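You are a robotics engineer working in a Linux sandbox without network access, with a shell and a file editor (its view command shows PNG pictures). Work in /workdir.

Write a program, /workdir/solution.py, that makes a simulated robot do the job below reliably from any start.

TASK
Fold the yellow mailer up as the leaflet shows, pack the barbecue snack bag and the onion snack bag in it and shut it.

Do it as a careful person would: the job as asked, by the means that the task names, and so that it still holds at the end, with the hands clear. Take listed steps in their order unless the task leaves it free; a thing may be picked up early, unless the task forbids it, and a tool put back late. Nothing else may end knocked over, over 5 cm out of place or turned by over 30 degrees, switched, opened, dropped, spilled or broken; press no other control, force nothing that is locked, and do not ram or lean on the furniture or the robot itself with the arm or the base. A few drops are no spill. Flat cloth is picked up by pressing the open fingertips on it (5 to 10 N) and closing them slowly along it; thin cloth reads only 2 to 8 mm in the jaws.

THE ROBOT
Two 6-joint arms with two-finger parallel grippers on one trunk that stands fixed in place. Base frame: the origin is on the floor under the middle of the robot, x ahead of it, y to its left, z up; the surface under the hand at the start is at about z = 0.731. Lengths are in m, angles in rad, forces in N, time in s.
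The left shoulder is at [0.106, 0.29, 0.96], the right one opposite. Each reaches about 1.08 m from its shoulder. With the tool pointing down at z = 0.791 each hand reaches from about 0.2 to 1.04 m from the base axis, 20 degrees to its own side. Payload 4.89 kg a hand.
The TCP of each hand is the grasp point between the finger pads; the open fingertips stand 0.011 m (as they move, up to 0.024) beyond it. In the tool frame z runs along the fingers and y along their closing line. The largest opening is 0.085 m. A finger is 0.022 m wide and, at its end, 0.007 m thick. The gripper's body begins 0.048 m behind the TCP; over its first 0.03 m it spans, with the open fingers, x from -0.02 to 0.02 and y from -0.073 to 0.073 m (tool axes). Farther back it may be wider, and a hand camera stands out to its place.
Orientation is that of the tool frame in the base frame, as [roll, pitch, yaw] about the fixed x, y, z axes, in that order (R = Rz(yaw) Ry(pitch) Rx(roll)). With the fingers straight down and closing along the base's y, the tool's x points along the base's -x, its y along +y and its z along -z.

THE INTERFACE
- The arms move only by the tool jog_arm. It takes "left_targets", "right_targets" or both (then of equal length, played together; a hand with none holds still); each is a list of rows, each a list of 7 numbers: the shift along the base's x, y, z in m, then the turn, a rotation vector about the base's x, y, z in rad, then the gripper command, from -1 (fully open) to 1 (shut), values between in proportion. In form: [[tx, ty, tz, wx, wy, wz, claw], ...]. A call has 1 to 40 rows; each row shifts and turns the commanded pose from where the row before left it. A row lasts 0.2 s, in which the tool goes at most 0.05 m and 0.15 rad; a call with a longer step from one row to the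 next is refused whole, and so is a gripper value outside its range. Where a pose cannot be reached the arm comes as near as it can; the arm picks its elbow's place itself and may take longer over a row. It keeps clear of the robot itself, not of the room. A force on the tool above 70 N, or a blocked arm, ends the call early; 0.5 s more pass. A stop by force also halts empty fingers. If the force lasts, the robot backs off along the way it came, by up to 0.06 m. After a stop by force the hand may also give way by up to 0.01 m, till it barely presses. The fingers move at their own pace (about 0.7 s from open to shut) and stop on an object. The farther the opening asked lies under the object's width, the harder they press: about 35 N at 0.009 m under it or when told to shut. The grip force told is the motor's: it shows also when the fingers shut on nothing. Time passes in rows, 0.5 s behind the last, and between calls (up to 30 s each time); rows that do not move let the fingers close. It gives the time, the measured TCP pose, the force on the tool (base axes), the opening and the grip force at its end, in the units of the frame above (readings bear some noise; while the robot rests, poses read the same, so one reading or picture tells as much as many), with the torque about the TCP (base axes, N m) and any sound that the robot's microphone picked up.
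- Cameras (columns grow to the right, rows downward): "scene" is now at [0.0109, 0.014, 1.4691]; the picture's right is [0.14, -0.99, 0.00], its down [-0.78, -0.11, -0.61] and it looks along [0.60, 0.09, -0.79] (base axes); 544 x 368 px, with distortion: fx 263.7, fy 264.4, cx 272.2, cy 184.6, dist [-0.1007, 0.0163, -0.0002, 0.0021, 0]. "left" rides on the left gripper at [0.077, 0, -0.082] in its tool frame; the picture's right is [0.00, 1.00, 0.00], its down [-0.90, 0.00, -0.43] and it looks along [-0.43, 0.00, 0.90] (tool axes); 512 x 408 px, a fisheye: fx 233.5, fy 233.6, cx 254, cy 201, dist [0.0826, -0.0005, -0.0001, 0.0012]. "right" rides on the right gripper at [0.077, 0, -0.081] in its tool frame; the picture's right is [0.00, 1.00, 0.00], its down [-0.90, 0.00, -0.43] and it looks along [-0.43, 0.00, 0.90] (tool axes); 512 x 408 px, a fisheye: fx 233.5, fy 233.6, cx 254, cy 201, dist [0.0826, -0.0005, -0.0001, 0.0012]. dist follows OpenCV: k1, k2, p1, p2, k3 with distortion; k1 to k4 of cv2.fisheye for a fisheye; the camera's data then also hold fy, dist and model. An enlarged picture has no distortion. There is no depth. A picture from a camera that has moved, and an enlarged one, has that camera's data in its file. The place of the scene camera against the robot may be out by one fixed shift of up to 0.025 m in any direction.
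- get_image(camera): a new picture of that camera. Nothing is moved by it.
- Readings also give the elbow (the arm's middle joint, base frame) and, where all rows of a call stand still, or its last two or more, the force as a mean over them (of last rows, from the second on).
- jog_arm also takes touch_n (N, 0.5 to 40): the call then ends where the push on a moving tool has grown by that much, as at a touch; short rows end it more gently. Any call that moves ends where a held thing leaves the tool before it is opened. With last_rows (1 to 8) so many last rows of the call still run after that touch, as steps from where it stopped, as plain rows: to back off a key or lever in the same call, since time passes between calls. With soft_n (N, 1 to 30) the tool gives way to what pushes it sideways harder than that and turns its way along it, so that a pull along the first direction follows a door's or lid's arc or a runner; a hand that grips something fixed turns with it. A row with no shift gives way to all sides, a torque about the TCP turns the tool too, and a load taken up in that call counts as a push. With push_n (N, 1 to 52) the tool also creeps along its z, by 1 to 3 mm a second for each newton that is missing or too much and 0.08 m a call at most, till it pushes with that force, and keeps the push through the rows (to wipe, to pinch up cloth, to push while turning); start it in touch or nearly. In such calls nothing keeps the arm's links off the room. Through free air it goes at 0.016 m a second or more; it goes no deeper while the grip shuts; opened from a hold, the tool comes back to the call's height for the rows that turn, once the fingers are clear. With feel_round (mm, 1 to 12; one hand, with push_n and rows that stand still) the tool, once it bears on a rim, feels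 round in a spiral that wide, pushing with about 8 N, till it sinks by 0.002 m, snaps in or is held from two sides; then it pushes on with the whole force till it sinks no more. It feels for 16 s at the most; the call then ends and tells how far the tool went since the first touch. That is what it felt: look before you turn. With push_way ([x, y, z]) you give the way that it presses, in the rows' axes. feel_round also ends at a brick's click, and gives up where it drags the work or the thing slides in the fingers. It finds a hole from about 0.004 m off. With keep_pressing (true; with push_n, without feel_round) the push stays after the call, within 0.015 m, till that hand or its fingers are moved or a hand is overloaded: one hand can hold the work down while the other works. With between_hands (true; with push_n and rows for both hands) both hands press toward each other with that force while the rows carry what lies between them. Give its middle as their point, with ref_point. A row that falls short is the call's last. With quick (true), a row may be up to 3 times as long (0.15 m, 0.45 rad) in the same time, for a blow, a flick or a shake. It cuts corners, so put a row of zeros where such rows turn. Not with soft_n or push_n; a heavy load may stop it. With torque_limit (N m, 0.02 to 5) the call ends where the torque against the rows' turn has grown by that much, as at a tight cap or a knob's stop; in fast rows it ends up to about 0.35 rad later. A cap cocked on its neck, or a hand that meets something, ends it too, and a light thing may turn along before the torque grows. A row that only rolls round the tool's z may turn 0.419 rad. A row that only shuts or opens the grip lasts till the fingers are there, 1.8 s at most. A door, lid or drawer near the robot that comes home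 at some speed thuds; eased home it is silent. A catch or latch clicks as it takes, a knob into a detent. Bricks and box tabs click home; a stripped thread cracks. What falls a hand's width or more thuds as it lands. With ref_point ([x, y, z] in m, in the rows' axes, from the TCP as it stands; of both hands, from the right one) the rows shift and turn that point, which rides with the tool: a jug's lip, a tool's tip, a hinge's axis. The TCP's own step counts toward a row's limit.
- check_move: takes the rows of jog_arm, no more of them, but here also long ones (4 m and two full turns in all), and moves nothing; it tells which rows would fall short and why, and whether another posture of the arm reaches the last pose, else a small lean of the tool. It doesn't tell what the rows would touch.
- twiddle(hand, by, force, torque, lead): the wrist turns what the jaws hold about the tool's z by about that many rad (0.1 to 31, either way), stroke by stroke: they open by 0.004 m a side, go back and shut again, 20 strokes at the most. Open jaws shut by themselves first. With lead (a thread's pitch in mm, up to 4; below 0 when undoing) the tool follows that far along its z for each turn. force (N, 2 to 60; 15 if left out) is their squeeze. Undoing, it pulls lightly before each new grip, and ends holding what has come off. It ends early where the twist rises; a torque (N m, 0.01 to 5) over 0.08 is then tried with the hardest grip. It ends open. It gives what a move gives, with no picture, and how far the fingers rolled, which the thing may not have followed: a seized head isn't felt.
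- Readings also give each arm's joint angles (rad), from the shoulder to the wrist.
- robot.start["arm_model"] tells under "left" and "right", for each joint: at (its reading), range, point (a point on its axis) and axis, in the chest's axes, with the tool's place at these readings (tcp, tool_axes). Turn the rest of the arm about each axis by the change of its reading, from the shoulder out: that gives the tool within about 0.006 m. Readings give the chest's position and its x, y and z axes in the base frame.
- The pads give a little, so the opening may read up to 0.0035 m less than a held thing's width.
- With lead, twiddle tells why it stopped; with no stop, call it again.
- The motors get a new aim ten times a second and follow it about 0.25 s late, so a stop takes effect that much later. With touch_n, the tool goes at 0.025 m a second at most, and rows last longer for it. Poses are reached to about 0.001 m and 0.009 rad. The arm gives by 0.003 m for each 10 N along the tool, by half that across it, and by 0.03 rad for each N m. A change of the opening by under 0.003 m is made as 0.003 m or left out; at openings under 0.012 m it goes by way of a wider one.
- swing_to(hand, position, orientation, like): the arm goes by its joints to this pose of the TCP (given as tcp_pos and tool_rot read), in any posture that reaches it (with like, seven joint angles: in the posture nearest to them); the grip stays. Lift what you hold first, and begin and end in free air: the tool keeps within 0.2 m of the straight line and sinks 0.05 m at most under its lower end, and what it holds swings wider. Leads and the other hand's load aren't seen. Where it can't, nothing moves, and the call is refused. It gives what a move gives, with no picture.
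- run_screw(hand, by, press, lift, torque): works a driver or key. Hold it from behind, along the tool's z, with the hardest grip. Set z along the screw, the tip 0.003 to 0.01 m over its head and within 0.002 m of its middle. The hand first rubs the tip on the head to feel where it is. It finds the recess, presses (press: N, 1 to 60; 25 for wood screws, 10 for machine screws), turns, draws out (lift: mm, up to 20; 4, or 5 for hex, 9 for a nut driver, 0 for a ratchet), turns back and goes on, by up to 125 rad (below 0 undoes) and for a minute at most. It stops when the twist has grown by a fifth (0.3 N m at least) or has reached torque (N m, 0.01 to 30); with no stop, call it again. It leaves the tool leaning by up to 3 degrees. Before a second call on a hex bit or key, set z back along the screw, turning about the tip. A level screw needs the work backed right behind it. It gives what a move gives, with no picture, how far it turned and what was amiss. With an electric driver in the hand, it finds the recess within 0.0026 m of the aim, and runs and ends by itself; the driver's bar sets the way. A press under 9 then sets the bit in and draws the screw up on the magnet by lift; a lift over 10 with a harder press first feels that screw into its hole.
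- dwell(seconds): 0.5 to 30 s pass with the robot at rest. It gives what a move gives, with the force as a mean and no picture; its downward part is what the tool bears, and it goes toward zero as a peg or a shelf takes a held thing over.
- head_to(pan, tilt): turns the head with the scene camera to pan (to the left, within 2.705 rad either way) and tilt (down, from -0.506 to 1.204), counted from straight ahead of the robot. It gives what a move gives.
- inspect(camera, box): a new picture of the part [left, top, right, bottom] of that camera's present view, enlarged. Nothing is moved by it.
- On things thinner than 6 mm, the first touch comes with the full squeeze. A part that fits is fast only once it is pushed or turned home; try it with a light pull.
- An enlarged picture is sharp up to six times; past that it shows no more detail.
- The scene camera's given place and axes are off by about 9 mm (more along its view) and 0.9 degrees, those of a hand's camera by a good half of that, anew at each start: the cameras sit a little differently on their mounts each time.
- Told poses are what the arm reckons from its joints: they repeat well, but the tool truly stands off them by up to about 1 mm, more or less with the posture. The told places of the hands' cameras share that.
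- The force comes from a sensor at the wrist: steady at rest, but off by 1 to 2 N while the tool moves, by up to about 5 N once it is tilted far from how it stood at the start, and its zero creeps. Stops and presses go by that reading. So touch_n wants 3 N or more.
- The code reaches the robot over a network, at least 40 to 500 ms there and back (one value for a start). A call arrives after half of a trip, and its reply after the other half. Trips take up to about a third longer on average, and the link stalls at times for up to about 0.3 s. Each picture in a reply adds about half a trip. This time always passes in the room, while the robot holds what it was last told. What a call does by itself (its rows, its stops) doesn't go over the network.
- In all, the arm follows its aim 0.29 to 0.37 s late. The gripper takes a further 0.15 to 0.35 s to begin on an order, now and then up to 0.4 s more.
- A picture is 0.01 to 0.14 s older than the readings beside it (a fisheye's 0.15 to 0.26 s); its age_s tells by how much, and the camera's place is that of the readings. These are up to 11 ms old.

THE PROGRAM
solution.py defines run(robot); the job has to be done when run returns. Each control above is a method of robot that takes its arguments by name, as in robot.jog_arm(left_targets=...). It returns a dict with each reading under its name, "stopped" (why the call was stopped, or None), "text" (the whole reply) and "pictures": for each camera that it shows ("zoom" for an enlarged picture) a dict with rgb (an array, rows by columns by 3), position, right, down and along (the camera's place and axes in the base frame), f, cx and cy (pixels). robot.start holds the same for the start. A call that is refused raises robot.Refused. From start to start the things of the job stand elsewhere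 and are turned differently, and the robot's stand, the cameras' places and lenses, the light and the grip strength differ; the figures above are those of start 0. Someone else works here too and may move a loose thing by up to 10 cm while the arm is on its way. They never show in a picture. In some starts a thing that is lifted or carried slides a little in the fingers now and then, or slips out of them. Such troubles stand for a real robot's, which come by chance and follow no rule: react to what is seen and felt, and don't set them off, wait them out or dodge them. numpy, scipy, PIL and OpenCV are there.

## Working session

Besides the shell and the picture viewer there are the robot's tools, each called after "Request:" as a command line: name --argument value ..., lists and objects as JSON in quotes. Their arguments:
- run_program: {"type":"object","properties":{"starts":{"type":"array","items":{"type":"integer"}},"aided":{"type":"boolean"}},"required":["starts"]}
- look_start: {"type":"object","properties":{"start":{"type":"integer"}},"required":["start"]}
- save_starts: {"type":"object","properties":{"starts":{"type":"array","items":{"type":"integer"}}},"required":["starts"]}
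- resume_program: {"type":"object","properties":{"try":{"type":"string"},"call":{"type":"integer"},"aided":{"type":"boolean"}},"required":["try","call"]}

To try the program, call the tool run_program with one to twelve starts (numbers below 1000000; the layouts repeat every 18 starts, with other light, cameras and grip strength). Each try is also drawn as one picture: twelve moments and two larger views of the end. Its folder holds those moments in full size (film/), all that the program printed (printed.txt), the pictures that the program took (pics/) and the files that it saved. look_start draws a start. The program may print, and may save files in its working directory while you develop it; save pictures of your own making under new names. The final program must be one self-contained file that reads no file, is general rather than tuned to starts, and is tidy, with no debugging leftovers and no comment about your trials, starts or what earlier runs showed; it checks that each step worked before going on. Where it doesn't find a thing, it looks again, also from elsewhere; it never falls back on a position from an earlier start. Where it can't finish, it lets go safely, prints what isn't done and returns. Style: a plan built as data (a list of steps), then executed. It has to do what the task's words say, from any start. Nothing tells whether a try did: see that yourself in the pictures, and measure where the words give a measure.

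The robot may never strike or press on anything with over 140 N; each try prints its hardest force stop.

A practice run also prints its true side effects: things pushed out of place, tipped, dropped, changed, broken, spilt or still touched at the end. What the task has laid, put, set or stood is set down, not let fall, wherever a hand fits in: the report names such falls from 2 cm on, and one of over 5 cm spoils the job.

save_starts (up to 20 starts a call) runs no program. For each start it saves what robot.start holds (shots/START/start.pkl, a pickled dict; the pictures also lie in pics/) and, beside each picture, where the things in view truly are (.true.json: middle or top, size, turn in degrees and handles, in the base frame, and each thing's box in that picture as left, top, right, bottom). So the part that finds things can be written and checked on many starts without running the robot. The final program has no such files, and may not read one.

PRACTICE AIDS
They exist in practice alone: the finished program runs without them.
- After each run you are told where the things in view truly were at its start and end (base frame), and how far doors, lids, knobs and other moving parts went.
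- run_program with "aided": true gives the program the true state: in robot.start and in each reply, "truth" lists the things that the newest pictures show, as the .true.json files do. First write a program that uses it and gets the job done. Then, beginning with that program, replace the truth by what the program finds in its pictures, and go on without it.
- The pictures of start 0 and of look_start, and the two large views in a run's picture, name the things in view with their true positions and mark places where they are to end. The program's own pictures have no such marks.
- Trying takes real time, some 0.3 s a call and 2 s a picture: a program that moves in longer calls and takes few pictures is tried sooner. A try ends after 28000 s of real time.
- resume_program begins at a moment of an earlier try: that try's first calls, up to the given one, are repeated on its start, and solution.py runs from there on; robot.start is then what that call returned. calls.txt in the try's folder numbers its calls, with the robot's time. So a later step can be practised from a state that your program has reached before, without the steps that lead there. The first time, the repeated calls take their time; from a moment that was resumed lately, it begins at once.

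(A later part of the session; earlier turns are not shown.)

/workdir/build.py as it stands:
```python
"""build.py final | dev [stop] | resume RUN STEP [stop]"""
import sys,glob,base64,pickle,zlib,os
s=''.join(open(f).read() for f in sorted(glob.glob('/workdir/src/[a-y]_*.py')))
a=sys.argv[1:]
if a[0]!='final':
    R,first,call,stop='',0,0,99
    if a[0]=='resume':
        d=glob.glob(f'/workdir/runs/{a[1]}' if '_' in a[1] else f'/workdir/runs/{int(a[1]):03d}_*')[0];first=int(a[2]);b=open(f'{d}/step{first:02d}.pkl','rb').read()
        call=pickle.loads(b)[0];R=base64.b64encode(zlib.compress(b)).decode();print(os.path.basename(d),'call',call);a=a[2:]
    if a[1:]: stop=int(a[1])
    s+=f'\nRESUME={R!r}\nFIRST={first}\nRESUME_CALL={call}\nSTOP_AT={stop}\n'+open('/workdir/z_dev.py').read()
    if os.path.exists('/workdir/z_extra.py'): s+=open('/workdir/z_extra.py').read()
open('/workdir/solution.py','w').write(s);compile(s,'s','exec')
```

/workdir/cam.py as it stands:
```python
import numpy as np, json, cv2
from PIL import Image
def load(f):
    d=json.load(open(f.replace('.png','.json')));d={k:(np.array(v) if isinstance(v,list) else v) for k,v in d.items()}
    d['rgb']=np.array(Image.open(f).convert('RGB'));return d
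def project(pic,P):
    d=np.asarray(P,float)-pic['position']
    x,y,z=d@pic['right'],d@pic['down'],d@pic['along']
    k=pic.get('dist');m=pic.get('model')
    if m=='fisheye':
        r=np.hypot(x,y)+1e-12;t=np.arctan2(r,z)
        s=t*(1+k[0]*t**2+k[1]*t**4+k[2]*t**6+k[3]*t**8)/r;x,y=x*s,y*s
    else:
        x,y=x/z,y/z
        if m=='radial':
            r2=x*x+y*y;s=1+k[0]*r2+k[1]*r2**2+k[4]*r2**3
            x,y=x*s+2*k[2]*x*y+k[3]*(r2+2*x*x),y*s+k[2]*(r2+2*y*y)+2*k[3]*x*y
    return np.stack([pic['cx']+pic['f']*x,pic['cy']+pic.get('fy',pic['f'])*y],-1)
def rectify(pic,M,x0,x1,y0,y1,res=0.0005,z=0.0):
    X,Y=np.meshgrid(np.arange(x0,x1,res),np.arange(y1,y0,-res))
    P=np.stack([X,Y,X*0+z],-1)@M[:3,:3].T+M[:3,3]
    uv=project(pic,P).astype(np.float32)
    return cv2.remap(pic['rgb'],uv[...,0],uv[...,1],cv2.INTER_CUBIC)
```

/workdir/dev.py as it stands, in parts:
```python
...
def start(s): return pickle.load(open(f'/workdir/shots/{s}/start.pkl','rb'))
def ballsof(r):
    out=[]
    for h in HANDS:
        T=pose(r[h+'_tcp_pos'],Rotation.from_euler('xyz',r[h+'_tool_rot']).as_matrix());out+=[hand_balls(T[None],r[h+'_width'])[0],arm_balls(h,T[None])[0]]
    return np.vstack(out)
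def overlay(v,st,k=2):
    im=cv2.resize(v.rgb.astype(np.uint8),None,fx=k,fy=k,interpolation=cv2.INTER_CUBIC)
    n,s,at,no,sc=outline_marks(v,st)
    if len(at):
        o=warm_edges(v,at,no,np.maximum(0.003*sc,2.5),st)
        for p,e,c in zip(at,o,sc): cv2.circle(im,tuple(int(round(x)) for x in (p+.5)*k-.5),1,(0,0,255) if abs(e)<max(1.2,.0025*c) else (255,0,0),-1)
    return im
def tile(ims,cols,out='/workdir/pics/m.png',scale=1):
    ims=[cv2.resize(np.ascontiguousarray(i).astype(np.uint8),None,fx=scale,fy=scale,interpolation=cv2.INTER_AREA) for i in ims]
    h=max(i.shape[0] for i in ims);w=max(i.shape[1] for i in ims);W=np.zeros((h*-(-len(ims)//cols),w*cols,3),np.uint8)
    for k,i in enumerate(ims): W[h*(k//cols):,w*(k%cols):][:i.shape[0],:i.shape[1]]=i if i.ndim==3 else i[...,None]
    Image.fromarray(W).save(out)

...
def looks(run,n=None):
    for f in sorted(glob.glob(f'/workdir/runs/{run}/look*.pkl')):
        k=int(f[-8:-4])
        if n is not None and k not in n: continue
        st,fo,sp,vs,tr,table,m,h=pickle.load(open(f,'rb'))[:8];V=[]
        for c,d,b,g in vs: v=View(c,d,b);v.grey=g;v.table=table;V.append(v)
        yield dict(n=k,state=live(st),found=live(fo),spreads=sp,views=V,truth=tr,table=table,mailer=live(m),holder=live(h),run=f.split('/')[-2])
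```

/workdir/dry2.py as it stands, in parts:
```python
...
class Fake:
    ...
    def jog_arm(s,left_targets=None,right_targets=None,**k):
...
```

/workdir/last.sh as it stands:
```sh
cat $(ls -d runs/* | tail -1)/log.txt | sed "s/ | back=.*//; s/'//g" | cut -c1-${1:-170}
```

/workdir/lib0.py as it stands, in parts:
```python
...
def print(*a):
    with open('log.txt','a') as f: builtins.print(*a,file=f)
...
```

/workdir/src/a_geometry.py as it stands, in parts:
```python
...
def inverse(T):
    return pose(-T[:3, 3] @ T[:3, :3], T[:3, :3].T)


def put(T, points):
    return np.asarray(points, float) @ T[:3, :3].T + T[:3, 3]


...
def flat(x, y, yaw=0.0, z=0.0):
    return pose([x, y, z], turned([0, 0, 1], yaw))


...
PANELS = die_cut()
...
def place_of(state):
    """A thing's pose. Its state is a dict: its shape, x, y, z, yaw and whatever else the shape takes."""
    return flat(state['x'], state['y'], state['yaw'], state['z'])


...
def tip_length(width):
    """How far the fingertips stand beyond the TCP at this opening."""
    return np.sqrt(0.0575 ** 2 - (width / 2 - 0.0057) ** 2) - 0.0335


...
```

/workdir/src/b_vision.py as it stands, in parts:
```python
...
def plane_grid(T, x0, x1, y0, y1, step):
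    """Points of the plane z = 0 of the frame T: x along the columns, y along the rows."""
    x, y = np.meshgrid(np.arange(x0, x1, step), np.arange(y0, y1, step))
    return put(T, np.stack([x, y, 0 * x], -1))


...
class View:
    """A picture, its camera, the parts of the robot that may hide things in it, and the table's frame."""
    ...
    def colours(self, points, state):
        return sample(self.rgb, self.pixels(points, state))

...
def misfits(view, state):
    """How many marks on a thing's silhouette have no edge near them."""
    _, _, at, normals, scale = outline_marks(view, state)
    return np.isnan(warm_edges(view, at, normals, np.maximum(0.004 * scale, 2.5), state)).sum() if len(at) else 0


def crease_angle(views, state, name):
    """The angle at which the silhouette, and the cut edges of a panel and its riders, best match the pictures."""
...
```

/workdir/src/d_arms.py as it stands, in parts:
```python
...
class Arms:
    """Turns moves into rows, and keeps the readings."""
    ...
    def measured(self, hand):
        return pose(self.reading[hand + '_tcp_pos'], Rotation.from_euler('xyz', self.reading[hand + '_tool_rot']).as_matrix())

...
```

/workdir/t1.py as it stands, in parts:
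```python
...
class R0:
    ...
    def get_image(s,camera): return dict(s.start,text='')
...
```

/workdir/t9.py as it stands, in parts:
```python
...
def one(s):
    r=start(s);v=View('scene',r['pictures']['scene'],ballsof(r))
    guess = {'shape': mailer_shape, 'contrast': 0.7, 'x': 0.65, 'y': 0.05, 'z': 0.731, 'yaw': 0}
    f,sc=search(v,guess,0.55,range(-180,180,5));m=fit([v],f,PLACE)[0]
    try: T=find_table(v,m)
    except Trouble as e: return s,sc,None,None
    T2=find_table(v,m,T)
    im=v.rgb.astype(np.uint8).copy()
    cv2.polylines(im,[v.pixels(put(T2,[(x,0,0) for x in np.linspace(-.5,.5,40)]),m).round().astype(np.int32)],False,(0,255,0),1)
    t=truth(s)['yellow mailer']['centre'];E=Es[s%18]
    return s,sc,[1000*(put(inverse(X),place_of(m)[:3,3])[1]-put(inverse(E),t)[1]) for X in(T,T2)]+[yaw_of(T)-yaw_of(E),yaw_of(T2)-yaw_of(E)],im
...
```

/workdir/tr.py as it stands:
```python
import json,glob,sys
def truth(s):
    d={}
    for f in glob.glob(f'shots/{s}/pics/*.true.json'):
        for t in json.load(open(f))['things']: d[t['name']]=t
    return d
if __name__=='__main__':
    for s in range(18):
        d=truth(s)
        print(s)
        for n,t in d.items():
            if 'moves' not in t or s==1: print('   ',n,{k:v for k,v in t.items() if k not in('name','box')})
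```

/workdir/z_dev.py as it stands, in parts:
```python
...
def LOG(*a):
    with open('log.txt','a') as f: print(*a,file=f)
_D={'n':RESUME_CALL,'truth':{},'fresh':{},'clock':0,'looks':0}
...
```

```bash
cd /workdir && ./last.sh 140 | grep -v -e '^  look' -e jump
```

```text
## step 7 roll the right side wall in and lock it call 172 t=0
  pinch 192 right 0.0065 26.6
     > 196 F [1.6, 8.3] w 0.0021 0.0 heard: click, click
  press right 8.2 -> 12.5 of 13.1 dz -1.8
## step 8 roll the left side wall in and lock it call 205 t=474
  pinch 224 left 0.0065 26.6
     > 228 F [6.0, 1.8] w 0.0 0.0021 heard: click, click
  press left 5.9 -> 11.5 of 12.9 dz -2.5
## step 9 pack the barbecue snack bag call 237 t=536
END t=536 back=89 front=89 LbackE=90 LfrontE=90 Linner=91 Louter=90 Ltop=88 RbackE=90 RfrontE=90 Rinner=91 Router=90 Rtop=89
BAGS (bar, array([ 522., -145.,   67.]), -17, 0) (oni, array([541., -82.,  67.]), -17, 0)
```

```bash
cd /workdir && grep -A14 "step 10" runs/065_start117/log.txt | cut -c1-170 | head -16; cat > solution.py <<'E'
import numpy as np
def run(robot):
    def show(r):
        print(np.round(r['right_tcp_pos'],4), r['right_width'], r['right_gripper_force'], r['right_force'], [l[:60] for l in r['text'].split('\n') if 'heard' in l or 'stopped' in l])
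    def tr():
        r=robot.get_image(camera='right')
        t=r.get('truth'); t=t.get('things',t) if isinstance(t,dict) else t
        print('   ',[(x['centre'],x.get('tilt'),x['foot_top_z']) for x in t if 'onion' in x['name']])
    def grip(w,n=3): show(robot.jog_arm(right_targets=[[0,0,0,0,0,0,1-w/0.0425]]*n))
    show(robot.start);tr()
    robot.get_image(camera='left')
    show(robot.dwell(seconds=3));tr()
    for w in (0.015,0.012,0.009,0.006):
        grip(w);tr()
E
```

```text
## step 10 pack the onion snack bag call 296 t=716
  look 301 t=721 holder  152/162 169/189 moved 0.3 err 1.2 1.1 -0.2 yaw 0.7 ('lean', -1)=-5 ('lean', 1)=1
     jump 306 onion  [0.    0.    0.104] to [0.689, -0.237, 0.901] 34.0 0 ['perform', 'pack', 'take_from_holder', 'carry']
     jump 307 onion  [-0.064  0.299 -0.001] to [0.625, 0.062, 0.9] -12.0 3 ['pack', 'lay_over', 'carry_to_box', 'carry']
  look 310 t=740 mailer  245/252 259/261 moved 0.9 err 0.7 0.4 -0.2 yaw -0.6 back=91 | back=89 front=89 Ltop=89 RbackE=90 RfrontE=90 Rinner=90 Router=90 Rtop=89
     jump 311 onion  [ 0.041  0.075 -0.049] to [0.667, 0.136, 0.851] -14.0 24 ['perform', 'pack', 'lay_over', 'carry']
     > 311 F [0.2, 0.8] w 0.0 0.0172 stopped in row 6 (right hand): the held thing left the tool; the commanded pose is now the measured one
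     jump 314 onion  [-0.01   0.009 -0.07 ] to [0.656, 0.144, 0.781] -12.0 1 ['pack', 'lay_over', 'carry', 'grip_gently']
     > 314 F [0.2, 0.6] w 0.0 0.0089 stopped in row 3 (right hand): the held thing left the tool; the commanded pose is now the measured one
TROUBLE 315 the bag has slipped out ['pack', 'lay_over', 'carry']
## step 10 pack the onion snack bag call 317 t=758
  look 321 t=763 mailer  199/207 171/171 moved 0.9 err 0.7 0.8 -0.2 yaw -0.3 back=90 | back=89 front=89 LfrontE=90 Linner=91 Ltop=89 RfrontE=90 Rinner=90 Rtop=89
     jump 323 barbec [0.003 0.016 0.   ] to [0.678, 0.229, 0.745] -14.0 90 ['perform', 'pack', 'tip_inward', 'lean_over']
     jump 323 onion  [ 0.004  0.026 -0.019] to [0.66, 0.173, 0.762] -14.0 62 ['perform', 'pack', 'tip_inward', 'lean_over']
     jump 324 yellow [0.004 0.018 0.   ] to [0.687, 0.219, 0.731] -104.0 0 ['perform', 'pack', 'tip_inward', 'lean_over']
     jump 324 barbec [ 0.007  0.023 -0.001] to [0.685, 0.252, 0.744] -15.0 91 ['perform', 'pack', 'tip_inward', 'lean_over']
```

Request:
resume_program --try "065_start117" --call 311 --aided true

```text
start 117: the program ran to its end; ended at 760 s after 12 calls; force stops 0; side effects: order onion was dropped, not set down; onion snack bag was let fall 7 cm into its place; picture: runs/070_start117/film.png
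truly, at the start (base frame, m): yellow mailer middle [0.711, 0.075, 0.731], turned -128.0 degrees; barbecue snack bag middle [0.726, -0.293, 0.797], turned 33.0 degrees; yellow mailer inside top [0.715, 0.072, 0.732], turned -128.0 degrees; onion snack bag middle [0.689, -0.238, 0.797], turned 33.0 degrees; yellow mailer front wall middle [0.639, 0.131, 0.731], turned to 0.0 degrees (shut 90.0, open 0.0); yellow mailer right front ear middle [0.574, 0.044, 0.731], turned to -0.0 degrees (shut 90.0, open 0.0); wooden bag holder middle [0.708, -0.265, 0.754], turned 33.0 degrees; yellow mailer left front ear middle [0.706, 0.216, 0.731], turned to -0.0 degrees (shut 90.0, open 0.0); yellow mailer right outer wall middle [0.637, -0.022, 0.731], turned to -0.0 degrees (shut 90.0, open 0.0); yellow mailer right wall top middle [0.613, -0.052, 0.731], turned to 0.0 degrees (shut 90.0, open 0.0); yellow mailer right inner wall middle [0.59, -0.082, 0.731], turned to 0.0 degrees (shut 90.0, open 0.0); bag spout middle [0.79, -0.463, 0.763], turned -102.0 degrees; yellow mailer left outer wall middle [0.786, 0.171, 0.731], turned to -0.0 degrees (shut 90.0, open 0.0); yellow mailer right back ear middle [0.716, -0.066, 0.731], turned to 0.0 degrees (shut 90.0, open 0.0); yellow mailer back wall middle [0.784, 0.018, 0.731], turned to -0.0 degrees (shut 90.0, open 0.0); yellow mailer right lid wing middle [0.792, -0.121, 0.731], turned to 0.0 degrees (shut 90.0, open 0.0)
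truly, at the end (base frame, m): yellow mailer middle [0.683, 0.201, 0.731], turned -102.0 degrees; barbecue snack bag middle [0.675, 0.213, 0.745], turned -12.0 degrees; yellow mailer inside top [0.687, 0.2, 0.732], turned -102.0 degrees; onion snack bag middle [0.668, 0.145, 0.781], turned -10.0 degrees; yellow mailer tuck flap middle [0.736, 0.19, 0.945], turned to 0.9 degrees (shut 90.0, open 0.0); yellow mailer right lid wing middle [0.716, 0.087, 0.858], turned to 0.2 degrees (shut 90.0, open 0.0); yellow mailer lid middle [0.738, 0.189, 0.858], turned to 1.3 degrees (shut 90.0, open 0.0); yellow mailer right wall top middle [0.665, 0.119, 0.803], turned to 89.4 degrees (shut 90.0, open 0.0); yellow mailer right inner wall middle [0.666, 0.122, 0.768], turned to 90.0 degrees (shut 90.0, open 0.0); yellow mailer right outer wall middle [0.665, 0.117, 0.767], turned to 89.6 degrees (shut 90.0, open 0.0); yellow mailer right back ear middle [0.696, 0.113, 0.766], turned to 89.5 degrees (shut 90.0, open 0.0); yellow mailer front wall middle [0.627, 0.213, 0.767], turned to 89.3 degrees (shut 90.0, open 0.0); yellow mailer back wall middle [0.738, 0.189, 0.767], turned to 89.4 degrees (shut 90.0, open 0.0); yellow mailer left wall top middle [0.7, 0.283, 0.803], turned to 88.7 degrees (shut 90.0, open 0.0); yellow mailer left lid wing middle [0.759, 0.292, 0.858], turned to -0.1 degrees (shut 90.0, open 0.0); yellow mailer left inner wall middle [0.699, 0.28, 0.768], turned to 90.8 degrees (shut 90.0, open 0.0)
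truly, parts that move: yellow mailer front wall turns from 90 (shut) to 0 (open) degrees: 0 at the start, 0 to 149.6 on the way, 89.3 at the end; yellow mailer right front ear turns from 90 (shut) to 0 (open) degrees: -0 at the start, -27.7 to 146.6 on the way, 89.5 at the end; yellow mailer left front ear turns from 90 (shut) to 0 (open) degrees: -0 at the start, -27.7 to 146.5 on the way, 89.5 at the end; yellow mailer right outer wall turns from 90 (shut) to 0 (open) degrees: -0 at the start, -0 to 90.3 on the way, 89.6 at the end; yellow mailer right wall top turns from 90 (shut) to 0 (open) degrees: 0 at the start, 0 to 103.8 on the way, 89.4 at the end; yellow mailer right inner wall turns from 90 (shut) to 0 (open) degrees: 0 at the start, 0 to 104.7 on the way, 90 at the end; yellow mailer left outer wall turns from 90 (shut) to 0 (open) degrees: -0 at the start, -0 to 90.3 on the way, 89.6 at the end; yellow mailer right back ear turns from 90 (shut) to 0 (open) degrees: 0 at the start, -13.8 to 151.9 on the way, 89.5 at the end
[0.6621 0.1496 0.9091] 0.0172 0.0 [0.8, -0.1, 0.1] ['stopped in row 6 (right hand): the held thing left the tool;']
    [([0.667, 0.136, 0.851], 24, [0.801, 0.9])]
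[0.6621 0.1496 0.9091] 0.0172 0.1 [0.9, 0.0, -0.2] []
    [([0.666, 0.136, 0.851], 24, [0.801, 0.9])]
[0.6621 0.1496 0.9091] 0.0145 0.1 [1.1, 0.0, -0.2] []
    [([0.666, 0.135, 0.851], 23, [0.801, 0.901])]
[0.6621 0.1496 0.9091] 0.0116 0.4 [1.0, 0.0, 0.0] []
    [([0.666, 0.135, 0.851], 22, [0.801, 0.901])]
[0.6619 0.1495 0.9084] 0.0089 0.0 [0.9, 0.3, 0.2] ['stopped in row 3 (right hand): the held thing left the tool;']
    [([0.668, 0.145, 0.781], 0, [0.732, 0.83])]
[0.6619 0.1496 0.9086] 0.0056 0.0 [0.6, 0.1, 0.2] []
    [([0.668, 0.145, 0.781], 0, [0.732, 0.829])]
```

```bash
cd /workdir && grep -A16 "step 1 " runs/065_start34/log.txt | cut -c1-200 | head -34; sed -n 44,58p runs/065_start34/calls.txt | tr '\n' ';'
```

```text
## step 1 raise the front wall call 25 t=51
  look 27 t=55 mailer  102/102 moved 0.2 err 0.3 0.0 0.3 yaw 0.0 
     jump 31 yellow [-0.065  0.171  0.   ] to [0.556, 0.234, 0.724] -79.0 0 ['perform', 'bring', 'shift_mailer', 'slide_blank']
     jump 32 yellow [-0.006  0.023  0.   ] to [0.55, 0.257, 0.724] -86.0 0 ['perform', 'bring', 'shift_mailer', 'slide_blank']
  look 35 t=77 mailer  296/296 moved 16.3 err 0.6 0.1 0.3 yaw 0.0 
  look 37 t=81 mailer  192/194 moved 0.2 err 0.6 0.2 0.3 yaw 0.1 
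  look 44 t=93 mailer  303/303 moved 3.0 err 0.5 -0.0 0.3 yaw -0.4 
  look 46 t=97 mailer  267/267 moved 0.3 err 0.5 -0.3 0.3 yaw -0.4 
  press left 15.9 -> 18.8 of 19.1 dz -1.1
  look 51 t=108 mailer  243/243 moved 1.1 err -0.1 0.3 0.3 yaw -0.3 
     > 53 F [2.0, 1.7] w 0.0504 0.0 stopped in row 9 (left hand): the held thing left the tool; the commanded pose is now the measured one
     jump 55 yellow [ 0.047  0.005 -0.005] to [0.618, 0.261, 0.727] -63.0 3 ['perform', 'perform', 'fold', 'act']
  look 67 t=137 mailer  300/302 280/281 256/284 moved 118.2 err 0.2 -0.2 0.3 yaw 0.4 front=28 | front=28
  measure False front=28/28.5 LfrontE=1/0.0 RfrontE=0/0.0
TROUBLE 67 the card has not come to its angle ['fold']
  look 74 t=153 mailer  369/371 286/288 342/348 moved 0.1 err 0.2 -0.1 0.3 yaw 0.4 front=28 | 
  measure False front=28/None LfrontE=-1/0.0 RfrontE=-1/0.0
## step 1 raise the front wall call 74 t=153
  look 76 t=163 mailer  261/269 moved 0.4 err 0.6 -0.0 0.3 yaw 0.4 
     jump 80 yellow [-0.048 -0.01   0.   ] to [0.572, 0.252, 0.725] -91.0 1 ['perform', 'bring', 'shift_mailer', 'slide_blank']
  look 83 t=178 mailer  304/374 moved 15.3 err 0.8 0.3 0.3 yaw 0.3 
  look 85 t=182 mailer  230/300 moved 0.4 err 1.1 0.5 0.3 yaw 0.3 
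  look 92 t=194 mailer  300/331 moved 2.8 err 0.5 0.5 0.3 yaw -0.1 
  look 94 t=198 mailer  274/301 moved 0.5 err 0.5 0.0 0.3 yaw -0.1 
  press left 17.3 -> 17.3 of 17.1 dz 0.0
  look 98 t=206 mailer  243/257 moved 0.1 err 0.5 -0.9 0.3 yaw -0.1 
  look 109 t=230 mailer  245/245 250/250 291/295 moved 3.0 err -0.0 0.0 0.3 yaw -0.7 front=88 | front=89 LfrontE=-13 RfrontE=-13
  measure True front=89/88.6 LfrontE=-11/-12.8 RfrontE=-12/-12.8
## step 2 raise the back wall call 110 t=241
  look 112 t=245 mailer  315/316 moved 1.4 err 0.8 -0.8 0.3 yaw -0.6 
     jump 115 yellow [ 0.091 -0.089  0.   ] to [0.653, 0.166, 0.724] 139.0 0 ['perform', 'bring', 'shift_mailer', 'drag_by_wall']
  look 119 t=265 mailer  309/309 moved 1.4 err -0.3 -0.3 0.3 yaw 0.3 
  look 121 t=268 mailer  297/297 moved 0.1 err -0.2 -0.3 0.3 yaw 0.3 
  press left 13.2 -> 19.9 of 19.7 dz -2.3
44 93.1 s inspect;45 97.2 s jog_arm;46 97.5 s inspect;47 99.2 s jog_arm;48 101.8 s jog_arm;49 103.4 s jog_arm;50 107.6 s jog_arm;51 107.9 s inspect;52 110.1 s jog_arm;53 112.9 s jog_arm;54 115.3 s jog_arm;55 124.3 s jog_arm;56 125.6 s jog_arm;57 129.4 s jog_arm;58 131.3 s jog_arm;
```

```bash
cd /workdir && cat > z_extra.py <<'E'
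_c1=Arms.call
def _c2(self,control,**k):
    r=_c1(self,control,**k)
    if control=='jog_arm' and 48<_D['n']<57:
        j=_D['job'];M=inverse(place_of(j.mailer))
        LOG('   x',_D['n'],list(k),len(list(k.values())[0]),'L',1000*put(M@self.measured('left'),[0,0,tip_length(.05)]),r['left_force'],r['left_width'],r['left_gripper_force'],'R',1000*put(M@self.measured('right'),[0,0,tip_length(0)]),r['right_force'],_D['truth']['yellow mailer']['centre'],_D['truth'].get('front wall',{}).get('now'))
    if _D['n']>57: raise SystemExit
    return r
Arms.call=_c2
_r1=run
def run(robot):
    try: _r1(robot)
    except SystemExit: pass
E
python3 build.py resume 065_start34 1 2
```

```text
065_start34 call 25
```

Request:
resume_program --try "065_start34" --call 25 --aided true

```text
start 34: the program ran to its end; ended at 131 s after 34 calls; force stops 0; side effects: none; picture: runs/071_start34/film.png
truly, at the start (base frame, m): yellow mailer middle [0.621, 0.063, 0.724], turned -23.0 degrees; barbecue snack bag middle [0.639, -0.293, 0.79], turned -58.0 degrees; yellow mailer inside top [0.623, 0.066, 0.725], turned -23.0 degrees; onion snack bag middle [0.695, -0.258, 0.79], turned -58.0 degrees; bag spout middle [0.797, -0.432, 0.756], turned -90.0 degrees; wooden bag holder middle [0.667, -0.275, 0.747], turned -58.0 degrees; spacer sleeve middle [0.852, -0.502, 0.791], turned -90.0 degrees; yellow mailer lid middle [0.693, 0.231, 0.724], turned to 0.0 degrees (shut 90.0, open 0.0); yellow mailer back wall middle [0.657, 0.147, 0.724], turned to -0.0 degrees (shut 90.0, open 0.0); yellow mailer left lid wing middle [0.597, 0.272, 0.724], turned to 0.0 degrees (shut 90.0, open 0.0); yellow mailer tuck flap middle [0.727, 0.312, 0.724], turned to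 -0.0 degrees (shut 90.0, open 0.0); yellow mailer left back ear middle [0.557, 0.188, 0.724], turned to 0.0 degrees (shut 90.0, open 0.0); spill dish middle [0.957, -0.461, 0.736], turned -90.0 degrees; yellow mailer right lid wing middle [0.789, 0.19, 0.724], turned to 0.0 degrees (shut 90.0, open 0.0); yellow mailer right back ear middle [0.757, 0.104, 0.724], turned to 0.0 degrees (shut 90.0, open 0.0); ring arm middle [0.773, -0.63, 0.731], turned 0.0 degrees
truly, at the end (base frame, m): yellow mailer middle [0.561, 0.259, 0.724], turned -88.0 degrees; barbecue snack bag middle [0.639, -0.293, 0.79], turned -58.0 degrees; yellow mailer inside top [0.565, 0.259, 0.725], turned -88.0 degrees; onion snack bag middle [0.695, -0.258, 0.79], turned -58.0 degrees; yellow mailer right front ear middle [0.503, 0.149, 0.758], turned to -12.5 degrees (shut 90.0, open 0.0); yellow mailer left back ear middle [0.647, 0.371, 0.724], turned to 0.0 degrees (shut 90.0, open 0.0); yellow mailer front wall middle [0.504, 0.257, 0.76], turned to 87.9 degrees (shut 90.0, open 0.0); yellow mailer left outer wall middle [0.557, 0.381, 0.724], turned to 0.0 degrees (shut 90.0, open 0.0); yellow mailer left wall top middle [0.555, 0.419, 0.724], turned to 0.0 degrees (shut 90.0, open 0.0); yellow mailer left front ear middle [0.494, 0.364, 0.758], turned to -12.5 degrees (shut 90.0, open 0.0); yellow mailer left inner wall middle [0.553, 0.457, 0.724], turned to 0.0 degrees (shut 90.0, open 0.0); yellow mailer left lid wing middle [0.74, 0.371, 0.724], turned to 0.0 degrees (shut 90.0, open 0.0); yellow mailer back wall middle [0.653, 0.263, 0.724], turned to -0.0 degrees (shut 90.0, open 0.0); yellow mailer right outer wall middle [0.566, 0.137, 0.724], turned to 0.0 degrees (shut 90.0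, open 0.0); yellow mailer right wall top middle [0.568, 0.099, 0.724], turned to 0.0 degrees (shut 90.0, open 0.0); yellow mailer right inner wall middle [0.569, 0.061, 0.724], turned to -0.0 degrees (shut 90.0, open 0.0)
truly, parts that move: yellow mailer lid turns from 90 (shut) to 0 (open) degrees: 0 at the start, 0 to 0 on the way, 0 at the end; yellow mailer back wall turns from 90 (shut) to 0 (open) degrees: -0 at the start, -0 to 0.4 on the way, -0 at the end; yellow mailer left lid wing turns from 90 (shut) to 0 (open) degrees: 0 at the start, 0 to 0 on the way, 0 at the end; yellow mailer tuck flap turns from 90 (shut) to 0 (open) degrees: -0 at the start, -0 to -0 on the way, -0 at the end; yellow mailer left back ear turns from 90 (shut) to 0 (open) degrees: 0 at the start, 0 to 0 on the way, 0 at the end; yellow mailer right lid wing turns from 90 (shut) to 0 (open) degrees: 0 at the start, 0 to 0 on the way, 0 at the end; yellow mailer right back ear turns from 90 (shut) to 0 (open) degrees: 0 at the start, 0 to 0 on the way, 0 at the end; yellow mailer front wall turns from 90 (shut) to 0 (open) degrees: 0 at the start, 0 to 149.6 on the way, 87.9 at the end
```

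```bash
cd /workdir && ./last.sh 220 | tail -14
```

```text
     jump 32 yellow [-0.006  0.023  0.   ] to [0.549, 0.257, 0.724] -86.0 0 [bring, shift_mailer, slide_blank, go]
  look 35 t=77 mailer  300/300 moved 17.8 err 0.7 -0.5 0.3 yaw 0.3 
  look 37 t=81 mailer  192/193 moved 0.2 err 0.6 -0.5 0.3 yaw 0.3 
  look 44 t=93 mailer  306/306 moved 4.1 err 0.1 0.2 0.3 yaw -0.4 
  look 46 t=97 mailer  268/269 moved 0.4 err 0.4 -0.1 0.3 yaw -0.5 
  press left 17.1 -> 17.1 of 19.0 dz 0.0
   x 49 [right_targets] 16 L [-41.578  68.549   6.984] [-2.7, 0.7, 15.8] 0.0515 4.9 R [  50.46  -147.425   39.13 ] [-0.2, -0.2, -0.7] [0.558, 0.26, 0.724] 0.0
  look 50 t=106 mailer  239/239 moved 1.2 err 0.6 -0.7 0.3 yaw -0.3 
   x 51 [right_targets] 5 L [-40.95   69.44    6.984] [-2.6, 1.0, 16.2] 0.0515 4.3 R [  50.311 -146.822  -20.059] [-0.2, 0.4, -0.2] [0.558, 0.26, 0.724] 0.0
   x 52 [right_targets] 12 L [-41.073  70.686   6.864] [0.3, 0.9, 15.0] 0.0512 4.6 R [ 50.608 -90.342  42.03 ] [-1.5, 0.3, -1.3] [0.562, 0.259, 0.725] 60.1
   x 53 [right_targets] 40 L [-40.973  70.685   6.864] [0.4, 0.6, 14.6] 0.0512 3.4 R [ 51.051 -10.669  28.73 ] [-4.8, 0.8, 3.4] [0.562, 0.259, 0.724] 149.6
   x 54 [right_targets] 2 L [-40.973  70.685   6.864] [0.4, 0.7, 14.8] 0.0512 3.2 R [ 51.151 -10.628  28.752] [-4.7, 0.8, 3.3] [0.562, 0.259, 0.724] 149.6
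   x 55 [right_targets] 14 L [-40.973  70.643   6.864] [0.1, 0.9, 15.0] 0.0512 3.3 R [  82.469 -122.923  132.352] [-0.8, 0.3, -0.9] [0.562, 0.259, 0.724] 87.9
   x 56 [left_targets] 5 L [-80.598  68.77   72.463] [-0.9, 0.1, -0.2] 0.0501 0.0 R [  82.212 -122.634  132.43 ] [-0.6, 0.4, -0.5] [0.561, 0.259, 0.724] 87.9
```

```bash
cd /workdir && rm z_extra.py; grep -h "stopped in row" runs/0[3-7]*/log.txt | grep -v "F \[[0-3]\.[0-9], [0-3]\.[0-9]\] w 0.0 0.0[12]" | cut -c1-130 | head -40
```

```text
   > ['stopped in row 2 (left hand): the held thing left the tool; the commanded pose is now the measured one']
   > ['stopped in row 3 (right hand): the held thing left the tool; the commanded pose is now the measured one']
   > ['stopped in row 1 (left hand): the held thing left the tool; the commanded pose is now the measured one']
   > ['stops so far: 1, the hardest at 70 N', 'stopped in row 6 (right hand): the force on the tool passed its limit at 70 N (the 
   > ['the right forearm leant on something, up to 51 N', 'stops so far: 1', 'stopped in row 10 (right hand): the arm was blocked 
   > ['stops so far: 1', 'stopped in row 12 (right hand): the held thing left the tool; the commanded pose is now the measured one
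     > 45 F [1.0, 1.2] w 0.0496 0.0 stopped in row 3 (left hand): the held thing left the tool; the commanded pose is now the meas
     > 71 F [1.7, 1.0] w 0.0501 0.0 stopped in row 3 (left hand): the held thing left the tool; the commanded pose is now the meas
     > 53 F [1.3, 0.9] w 0.0499 0.0 stopped in row 3 (left hand): the held thing left the tool; the commanded pose is now the meas
     > 79 F [1.8, 0.2] w 0.0499 0.0 stopped in row 3 (left hand): the held thing left the tool; the commanded pose is now the meas
     > 30 F [0.4, 1.5] w 0.0 0.0 stopped in row 5 (left hand): the force on the tool passed its limit at 71 N (the readings are fr
TROUBLE 30 an arm fell short of its way (stopped in row 5 (left hand): the force on the tool passed its limit at 71 N (the reading
     > 41 F [0.8, 0.5] w 0.0 0.0 stopped in row 4 (left hand): the force on the tool passed its limit at 99 N (the readings are fr
TROUBLE 41 an arm fell short of its way (stopped in row 4 (left hand): the force on the tool passed its limit at 99 N (the reading
     > 52 F [15.8, 0.9] w 0.0 0.0 stopped in row 10 (left hand): the force on the tool passed its limit at 70 N (the readings are 
TROUBLE 52 an arm fell short of its way (stopped in row 10 (left hand): the force on the tool passed its limit at 70 N (the readin
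     > 63 F [18.2, 1.7] w 0.0 0.0 stopped in row 5 (left hand): the force on the tool passed its limit at 81 N (the readings are f
TROUBLE 63 an arm fell short of its way (stopped in row 5 (left hand): the force on the tool passed its limit at 81 N (the reading
     > 238 F [1.9, 0.4] w 0.0022 0.0158 stopped in row 12 (right hand): the held thing left the tool; the commanded pose is now th
     > 277 F [0.3, 0.9] w 0.0361 0.0239 stopped in row 3 (right hand): the held thing left the tool; the commanded pose is now the
     > 70 F [2.5, 2.0] w 0.0 0.0 stopped in row 2 (left hand): the force on the tool passed its limit at 83 N (the readings are fr
     > 64 F [1.0, 0.5] w 0.0 0.0 stopped in row 2 (left hand): the force on the tool passed its limit at 80 N (the readings are fr
     > 89 F [1.8, 1.9] w 0.0508 0.0 stopped in row 8 (left hand): the held thing left the tool; the commanded pose is now the meas
     > 202 F [1.2, 2.5] w 0.0021 0.0071 stopped in row 1 (right hand): the held thing left the tool; the commanded pose is now the
     > 190 F [5.7, 1.4] w 0.002 0.0073 stopped in row 12 (right hand): the held thing left the tool; the commanded pose is now the
     > 228 F [3.4, 2.3] w 0.0065 0.0019 stopped in row 12 (left hand): the held thing left the tool; the commanded pose is now the
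     > 293 F [1.4, 0.6] w 0.036 0.0184 stopped in row 3 (right hand): the held thing left the tool; the commanded pose is now the 
     > 316 F [1.7, 0.5] w 0.036 0.0212 stopped in row 3 (right hand): the held thing left the tool; the commanded pose is now the 
     > 291 F [0.6, 1.1] w 0.036 0.0172 heard: thud stopped in row 16 (right hand): the held thing left the tool; the commanded pos
     > 318 F [0.6, 6.3] w 0.036 0.0452 stopped in row 1 (right hand): the held thing left the tool; the commanded pose is now the 
     > 308 F [0.8, 0.6] w 0.036 0.0172 heard: thud stopped in row 2 (right hand): the held thing left the tool; the commanded pose
     > 311 F [0.6, 1.2] w 0.036 0.0584 stopped in row 3 (right hand): the held thing left the tool; the commanded pose is now the 
     > 305 F [1.0, 2.1] w 0.036 0.0603 stopped in row 3 (right hand): the held thing left the tool; the commanded pose is now the 
     > 314 F [0.2, 0.6] w 0.0 0.0089 stopped in row 3 (right hand): the held thing left the tool; the commanded pose is now the me
     > 282 F [0.8, 0.9] w 0.0 0.0309 stopped in row 4 (right hand): the held thing left the tool; the commanded pose is now the me
     > 330 F [1.1, 1.2] w 0.0 0.0303 stopped in row 4 (right hand): the held thing left the tool; the commanded pose is now the me
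     > 280 F [0.7, 1.6] w 0.0155 0.002 stopped in row 12 (left hand): the held thing left the tool; the commanded pose is now the 
     > 53 F [2.0, 1.7] w 0.0504 0.0 stopped in row 9 (left hand): the held thing left the tool; the commanded pose is now the meas
```

```bash
cd /workdir && grep -h "measure.*lid" runs/05*/log.txt runs/065*/log.txt | cut -c1-60 | tr '\n' ';'; grep -B3 "lid=82" runs/065_start33/log.txt | cut -c1-170; cat > t11.py <<'E'
exec(open('dev.py').read())
L=list(looks('065_start33',[414]))[0]
st=L['found'];V=L['views']
print({k:round(v,1) for k,v in st.items() if isinstance(k,str) and k in PANELS})
for a in range(72,97,3): print(a,[misfits(v,{**st,'lid':a}) for v in V])
print(crease_angle(V,st,'lid'))
tile([overlay(v,st,1) for v in V],3)
E
python3 t11.py
```

```text
  measure True lid=90/91.0 flap=114/88.6;  measure True lid=86/88.2 flap=89/91.4;  measure True lid=90/91.0 flap=87/88.7;  measure True lid=89/91.1 flap=88/88.6;  measure True lid=88/90.8 flap=88/88.8;  measure True lid=84/91.1 flap=93/88.5;  measure True lid=89/91.1 flap=88/88.6;  measure True lid=87/91.1 flap=89/88.6;  measure False lid=82/91.1 flap=92/88.6;  measure True lid=84/91.1 flap=89/88.6;  measure True lid=83/91.1 flap=91/88.5;  measure True lid=89/91.1 flap=88/88.6;  measure True lid=88/91.1 flap=90/88.6;  look 403 t=844 mailer  216/216 moved 0.2 err 2.7 0.6 -0.0 yaw 0.1 back=92
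  press left 3.4 -> 5.2 of 7.2 dz -1.4
  look 414 t=865 mailer  137/137 215/216 157/172 moved 2.4 err 1.6 -0.0 -0.0 yaw -0.1 front=88 back=92 | front=89 LfrontE=90 Linner=91 Lwing=89 Louter=90 Ltop=88 lid=91 R
  measure False lid=82/91.1 flap=92/88.6
{'front': np.float64(88.1), 'left front ear': np.float64(86.7), 'right front ear': np.float64(88.9), 'back': np.float64(91.8), 'left back ear': np.float64(88.1), 'right back ear': np.float64(88.7), 'right outer': 89.5, 'right top': 89.5, 'right inner': 89.5, 'left outer': 89.5, 'left top': 89.5, 'left inner': 89.5, 'right wing': np.float64(92.8), 'flap': np.float64(101.5), 'left wing': np.float64(91.3), 'lid': np.float64(90.0)}
72 [np.int64(0), np.int64(18), np.int64(3)]
75 [np.int64(0), np.int64(14), np.int64(4)]
78 [np.int64(0), np.int64(6), np.int64(4)]
81 [np.int64(0), np.int64(1), np.int64(5)]
84 [np.int64(0), np.int64(0), np.int64(11)]
87 [np.int64(0), np.int64(0), np.int64(14)]
90 [np.int64(0), np.int64(0), np.int64(11)]
93 [np.int64(0), np.int64(0), np.int64(11)]
96 [np.int64(0), np.int64(0), np.int64(11)]
82.18641802353639
```

View /workdir/pics/m.png

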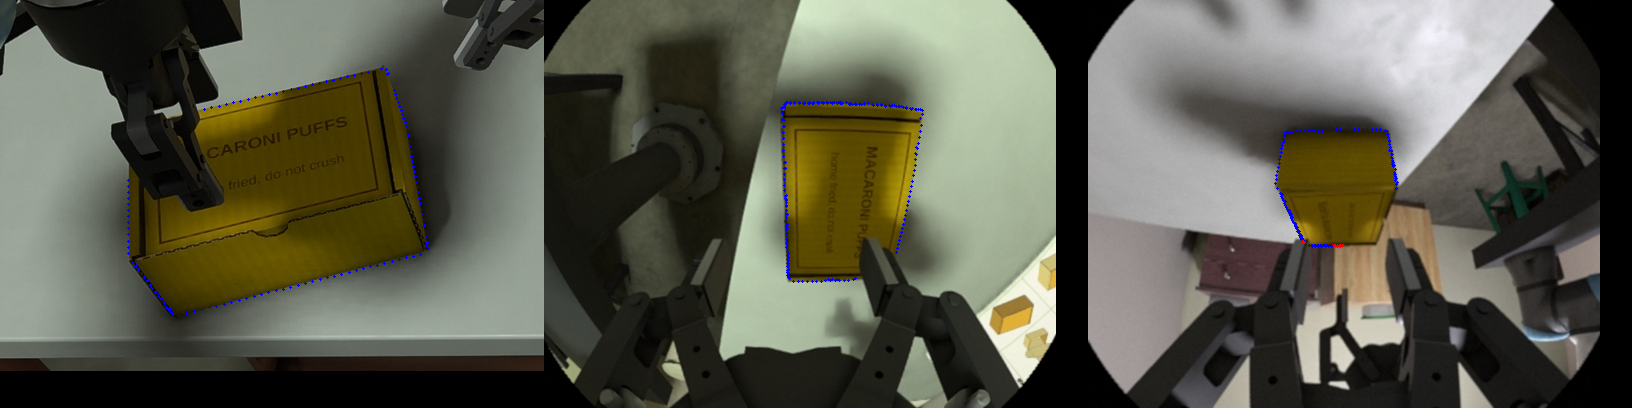

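```bash
cd /workdir && cat > t11.py <<'E'
exec(open('dev.py').read())
ims=[]
for run in ('065_start33','065_start34','065_start117','065_start28','065_start113','065_start38'):
    L=list(looks(run))[-1]
    st=L['found'];V=L['views'];Tb=L['table']
    print(run,'box',put(inverse(Tb),place_of(st)[:3,3]),'holder',put(inverse(Tb),place_of(L['holder'])[:3,3]),'robot',put(inverse(Tb),np.zeros(3)),'cam',put(inverse(place_of(st)),V[2].told[:3,3]))
    f=sorted(glob.glob(f'runs/{run}/pics/*scene.png'))[-1]
    ims.append(np.array(Image.open(f).convert('RGB')))
tile(ims,3)
E
python3 t11.py
```

```text
065_start33 box [-0.1225  0.097   0.    ] holder [0.4264 0.118  0.    ] robot [ 0.1848 -0.4351 -0.738 ] cam [ 0.2695 -0.0092  0.1936]
065_start34 box [-0.1138  0.1012  0.    ] holder [0.3364 0.2022 0.    ] robot [ 0.0593 -0.4647 -0.7233] cam [ 0.2704 -0.0127  0.1938]Traceback (most recent call last):
  File "/workdir/t11.py", line 6, in <module>
    print(run,'box',put(inverse(Tb),place_of(st)[:3,3]),'holder',put(inverse(Tb),place_of(L['holder'])[:3,3]),'robot',put(inverse(Tb),np.zeros(3)),'cam',put(inverse(place_of(st)),V[2].told[:3,3]))
                                                                                                                                                                                   ~^^^
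IndexError: list index out of range
```

View /workdir/pics/m.png

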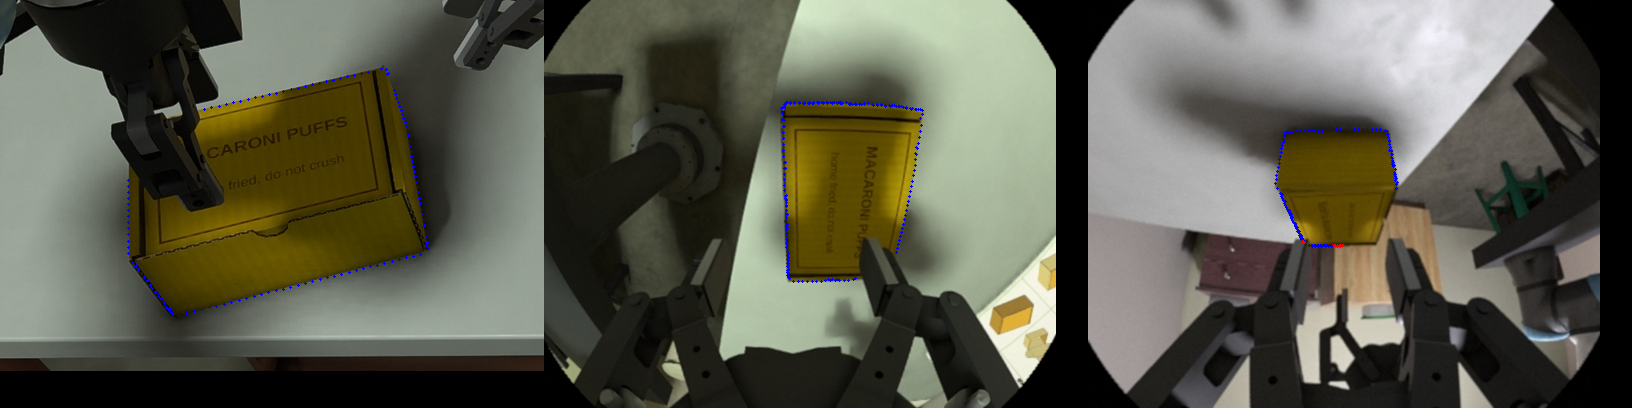

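```bash
cd /workdir && cat t9.py | head -20; cat tr.py; cat > t11.py <<'E'
exec(open('dev.py').read())
ims=[]
for s in range(18):
    r=start(s);T=truth(s);E=Es[s]
    if s==0: print(list(T)[:3])
    v=View('scene',r['pictures']['scene'],ballsof(r))
    h=put(inverse(E),T['wooden bag holder']['centre']) if 'wooden bag holder' in T else np.zeros(3)
    F=E@flat(h[0],0)
    g=plane_grid(F,-1.1,0.2,-0.1,0.55,0.0033)
    im=np.ascontiguousarray(v.colours(g,{})[::-1]).astype(np.uint8)
    for x in (-0.55,-0.8): cv2.line(im,(int((x+1.1)/.0033),0),(int((x+1.1)/.0033),200),(255,0,0),1)
    ims.append(im)
tile(ims,4)
E
python3 t11.py
```

```text
exec(open('/workdir/dev.py').read())
from multiprocessing import Pool
def one(s):
    r=start(s);v=View('scene',r['pictures']['scene'],ballsof(r))
    guess = {'shape': mailer_shape, 'contrast': 0.7, 'x': 0.65, 'y': 0.05, 'z': 0.731, 'yaw': 0}
    f,sc=search(v,guess,0.55,range(-180,180,5));m=fit([v],f,PLACE)[0]
    try: T=find_table(v,m)
    except Trouble as e: return s,sc,None,None
    T2=find_table(v,m,T)
    im=v.rgb.astype(np.uint8).copy()
    cv2.polylines(im,[v.pixels(put(T2,[(x,0,0) for x in np.linspace(-.5,.5,40)]),m).round().astype(np.int32)],False,(0,255,0),1)
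    t=truth(s)['yellow mailer']['centre'];E=Es[s%18]
    return s,sc,[1000*(put(inverse(X),place_of(m)[:3,3])[1]-put(inverse(E),t)[1]) for X in(T,T2)]+[yaw_of(T)-yaw_of(E),yaw_of(T2)-yaw_of(E)],im
import os
R=Pool(2).map(one,[int(x) for x in sys.argv[1:]] or sorted(int(x) for x in os.listdir("shots")))
for s,sc,e,_ in R: print(s,s%18,round(sc,2),e and np.round(e,1))
if sys.argv[1:]: tile([r[3] for r in R],2)
import json,glob,sys
def truth(s):
    d={}
    for f in glob.glob(f'shots/{s}/pics/*.true.json'):
        for t in json.load(open(f))['things']: d[t['name']]=t
    return d
if __name__=='__main__':
    for s in range(18):
        d=truth(s)
        print(s)
        for n,t in d.items():
            if 'moves' not in t or s==1: print('   ',n,{k:v for k,v in t.items() if k not in('name','box')})
['yellow mailer', 'barbecue snack bag', 'yellow mailer inside']
```

View /workdir/pics/m.png

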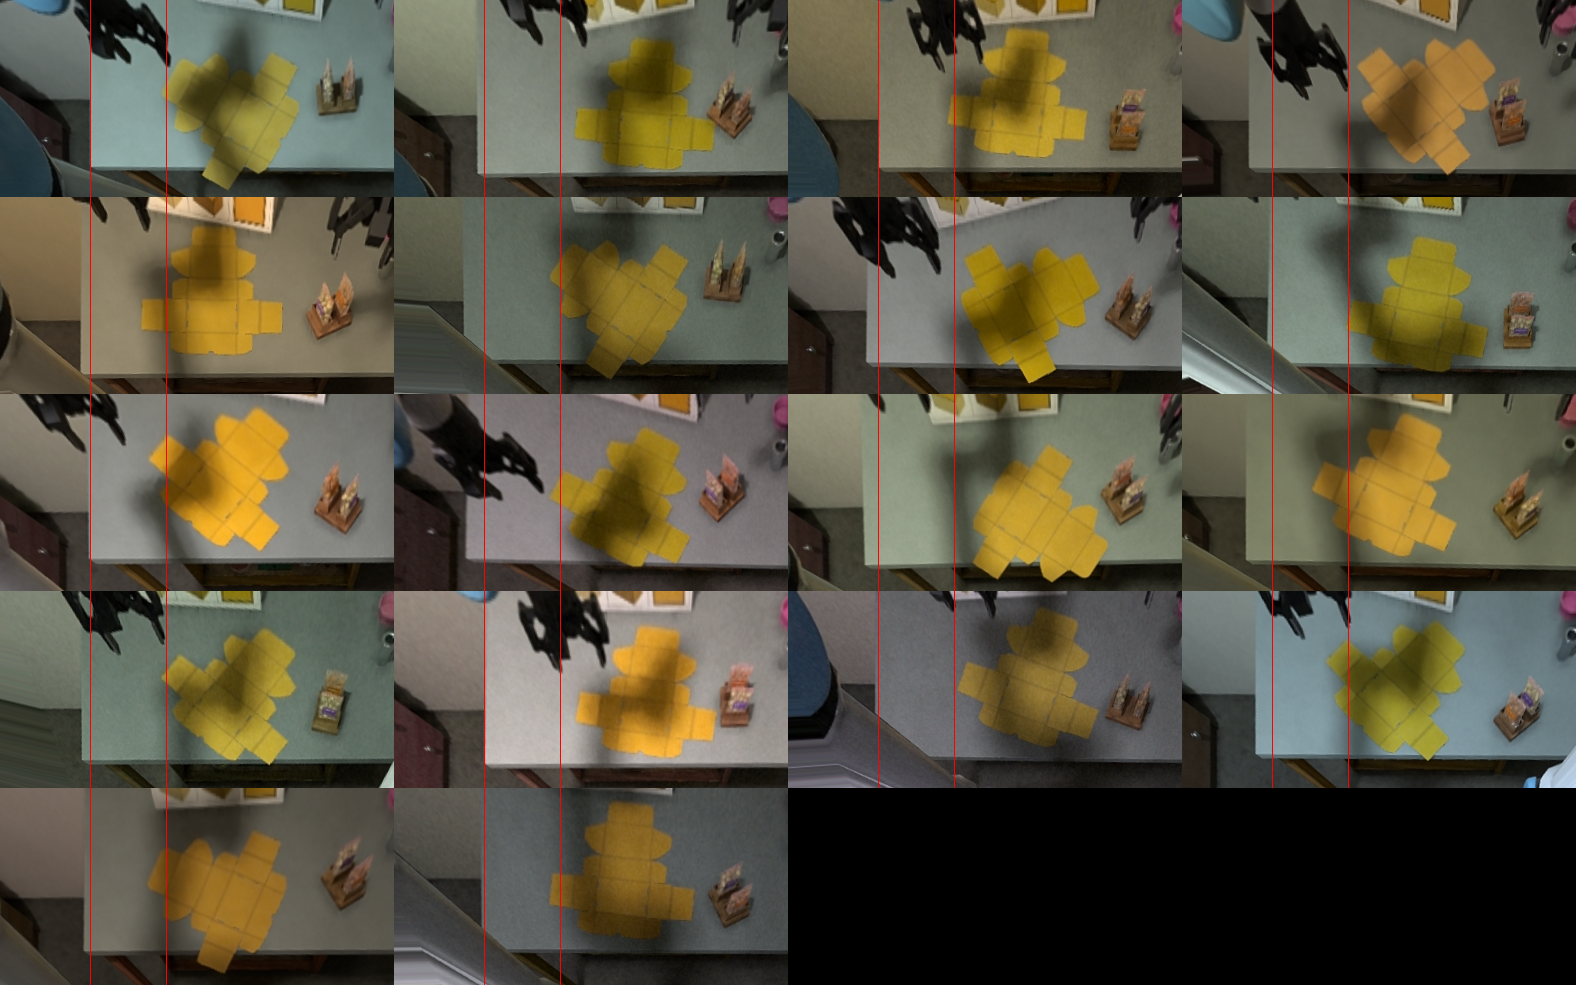

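```bash
cd /workdir && cat > t11.py <<'E'
exec(open('dev.py').read())
for run in sorted(glob.glob('runs/065*')):
  for L in looks(run[5:]):
    for n,t in L['truth'].items():
        if 'snack' in n and t['centre'][2]>0.85:
            M=inverse(place_of(L['found']));print(run[5:],L['n'],n[:5],(1000*put(M,t['centre'])).round(),t.get('tilt'))
E
python3 t11.py
```

```text
065_start113 248 barbe [151. -24. 172.] 3
065_start113 273 onion [150. -27. 170.] 3
065_start117 286 barbe [151. -26. 171.] 3
065_start117 310 onion [150. -26. 170.] 3
065_start28 289 barbe [151. -22. 171.] 3
065_start28 337 onion [151. -26. 170.] 3
065_start33 309 barbe [149. -28. 170.] 4
065_start33 334 onion [150. -27. 170.] 3
065_start34 297 barbe [149. -22. 171.] 4
065_start34 322 onion [149. -23. 170.] 3
065_start38 309 barbe [151. -24. 170.] 3
065_start38 333 onion [150. -26. 171.] 4
```

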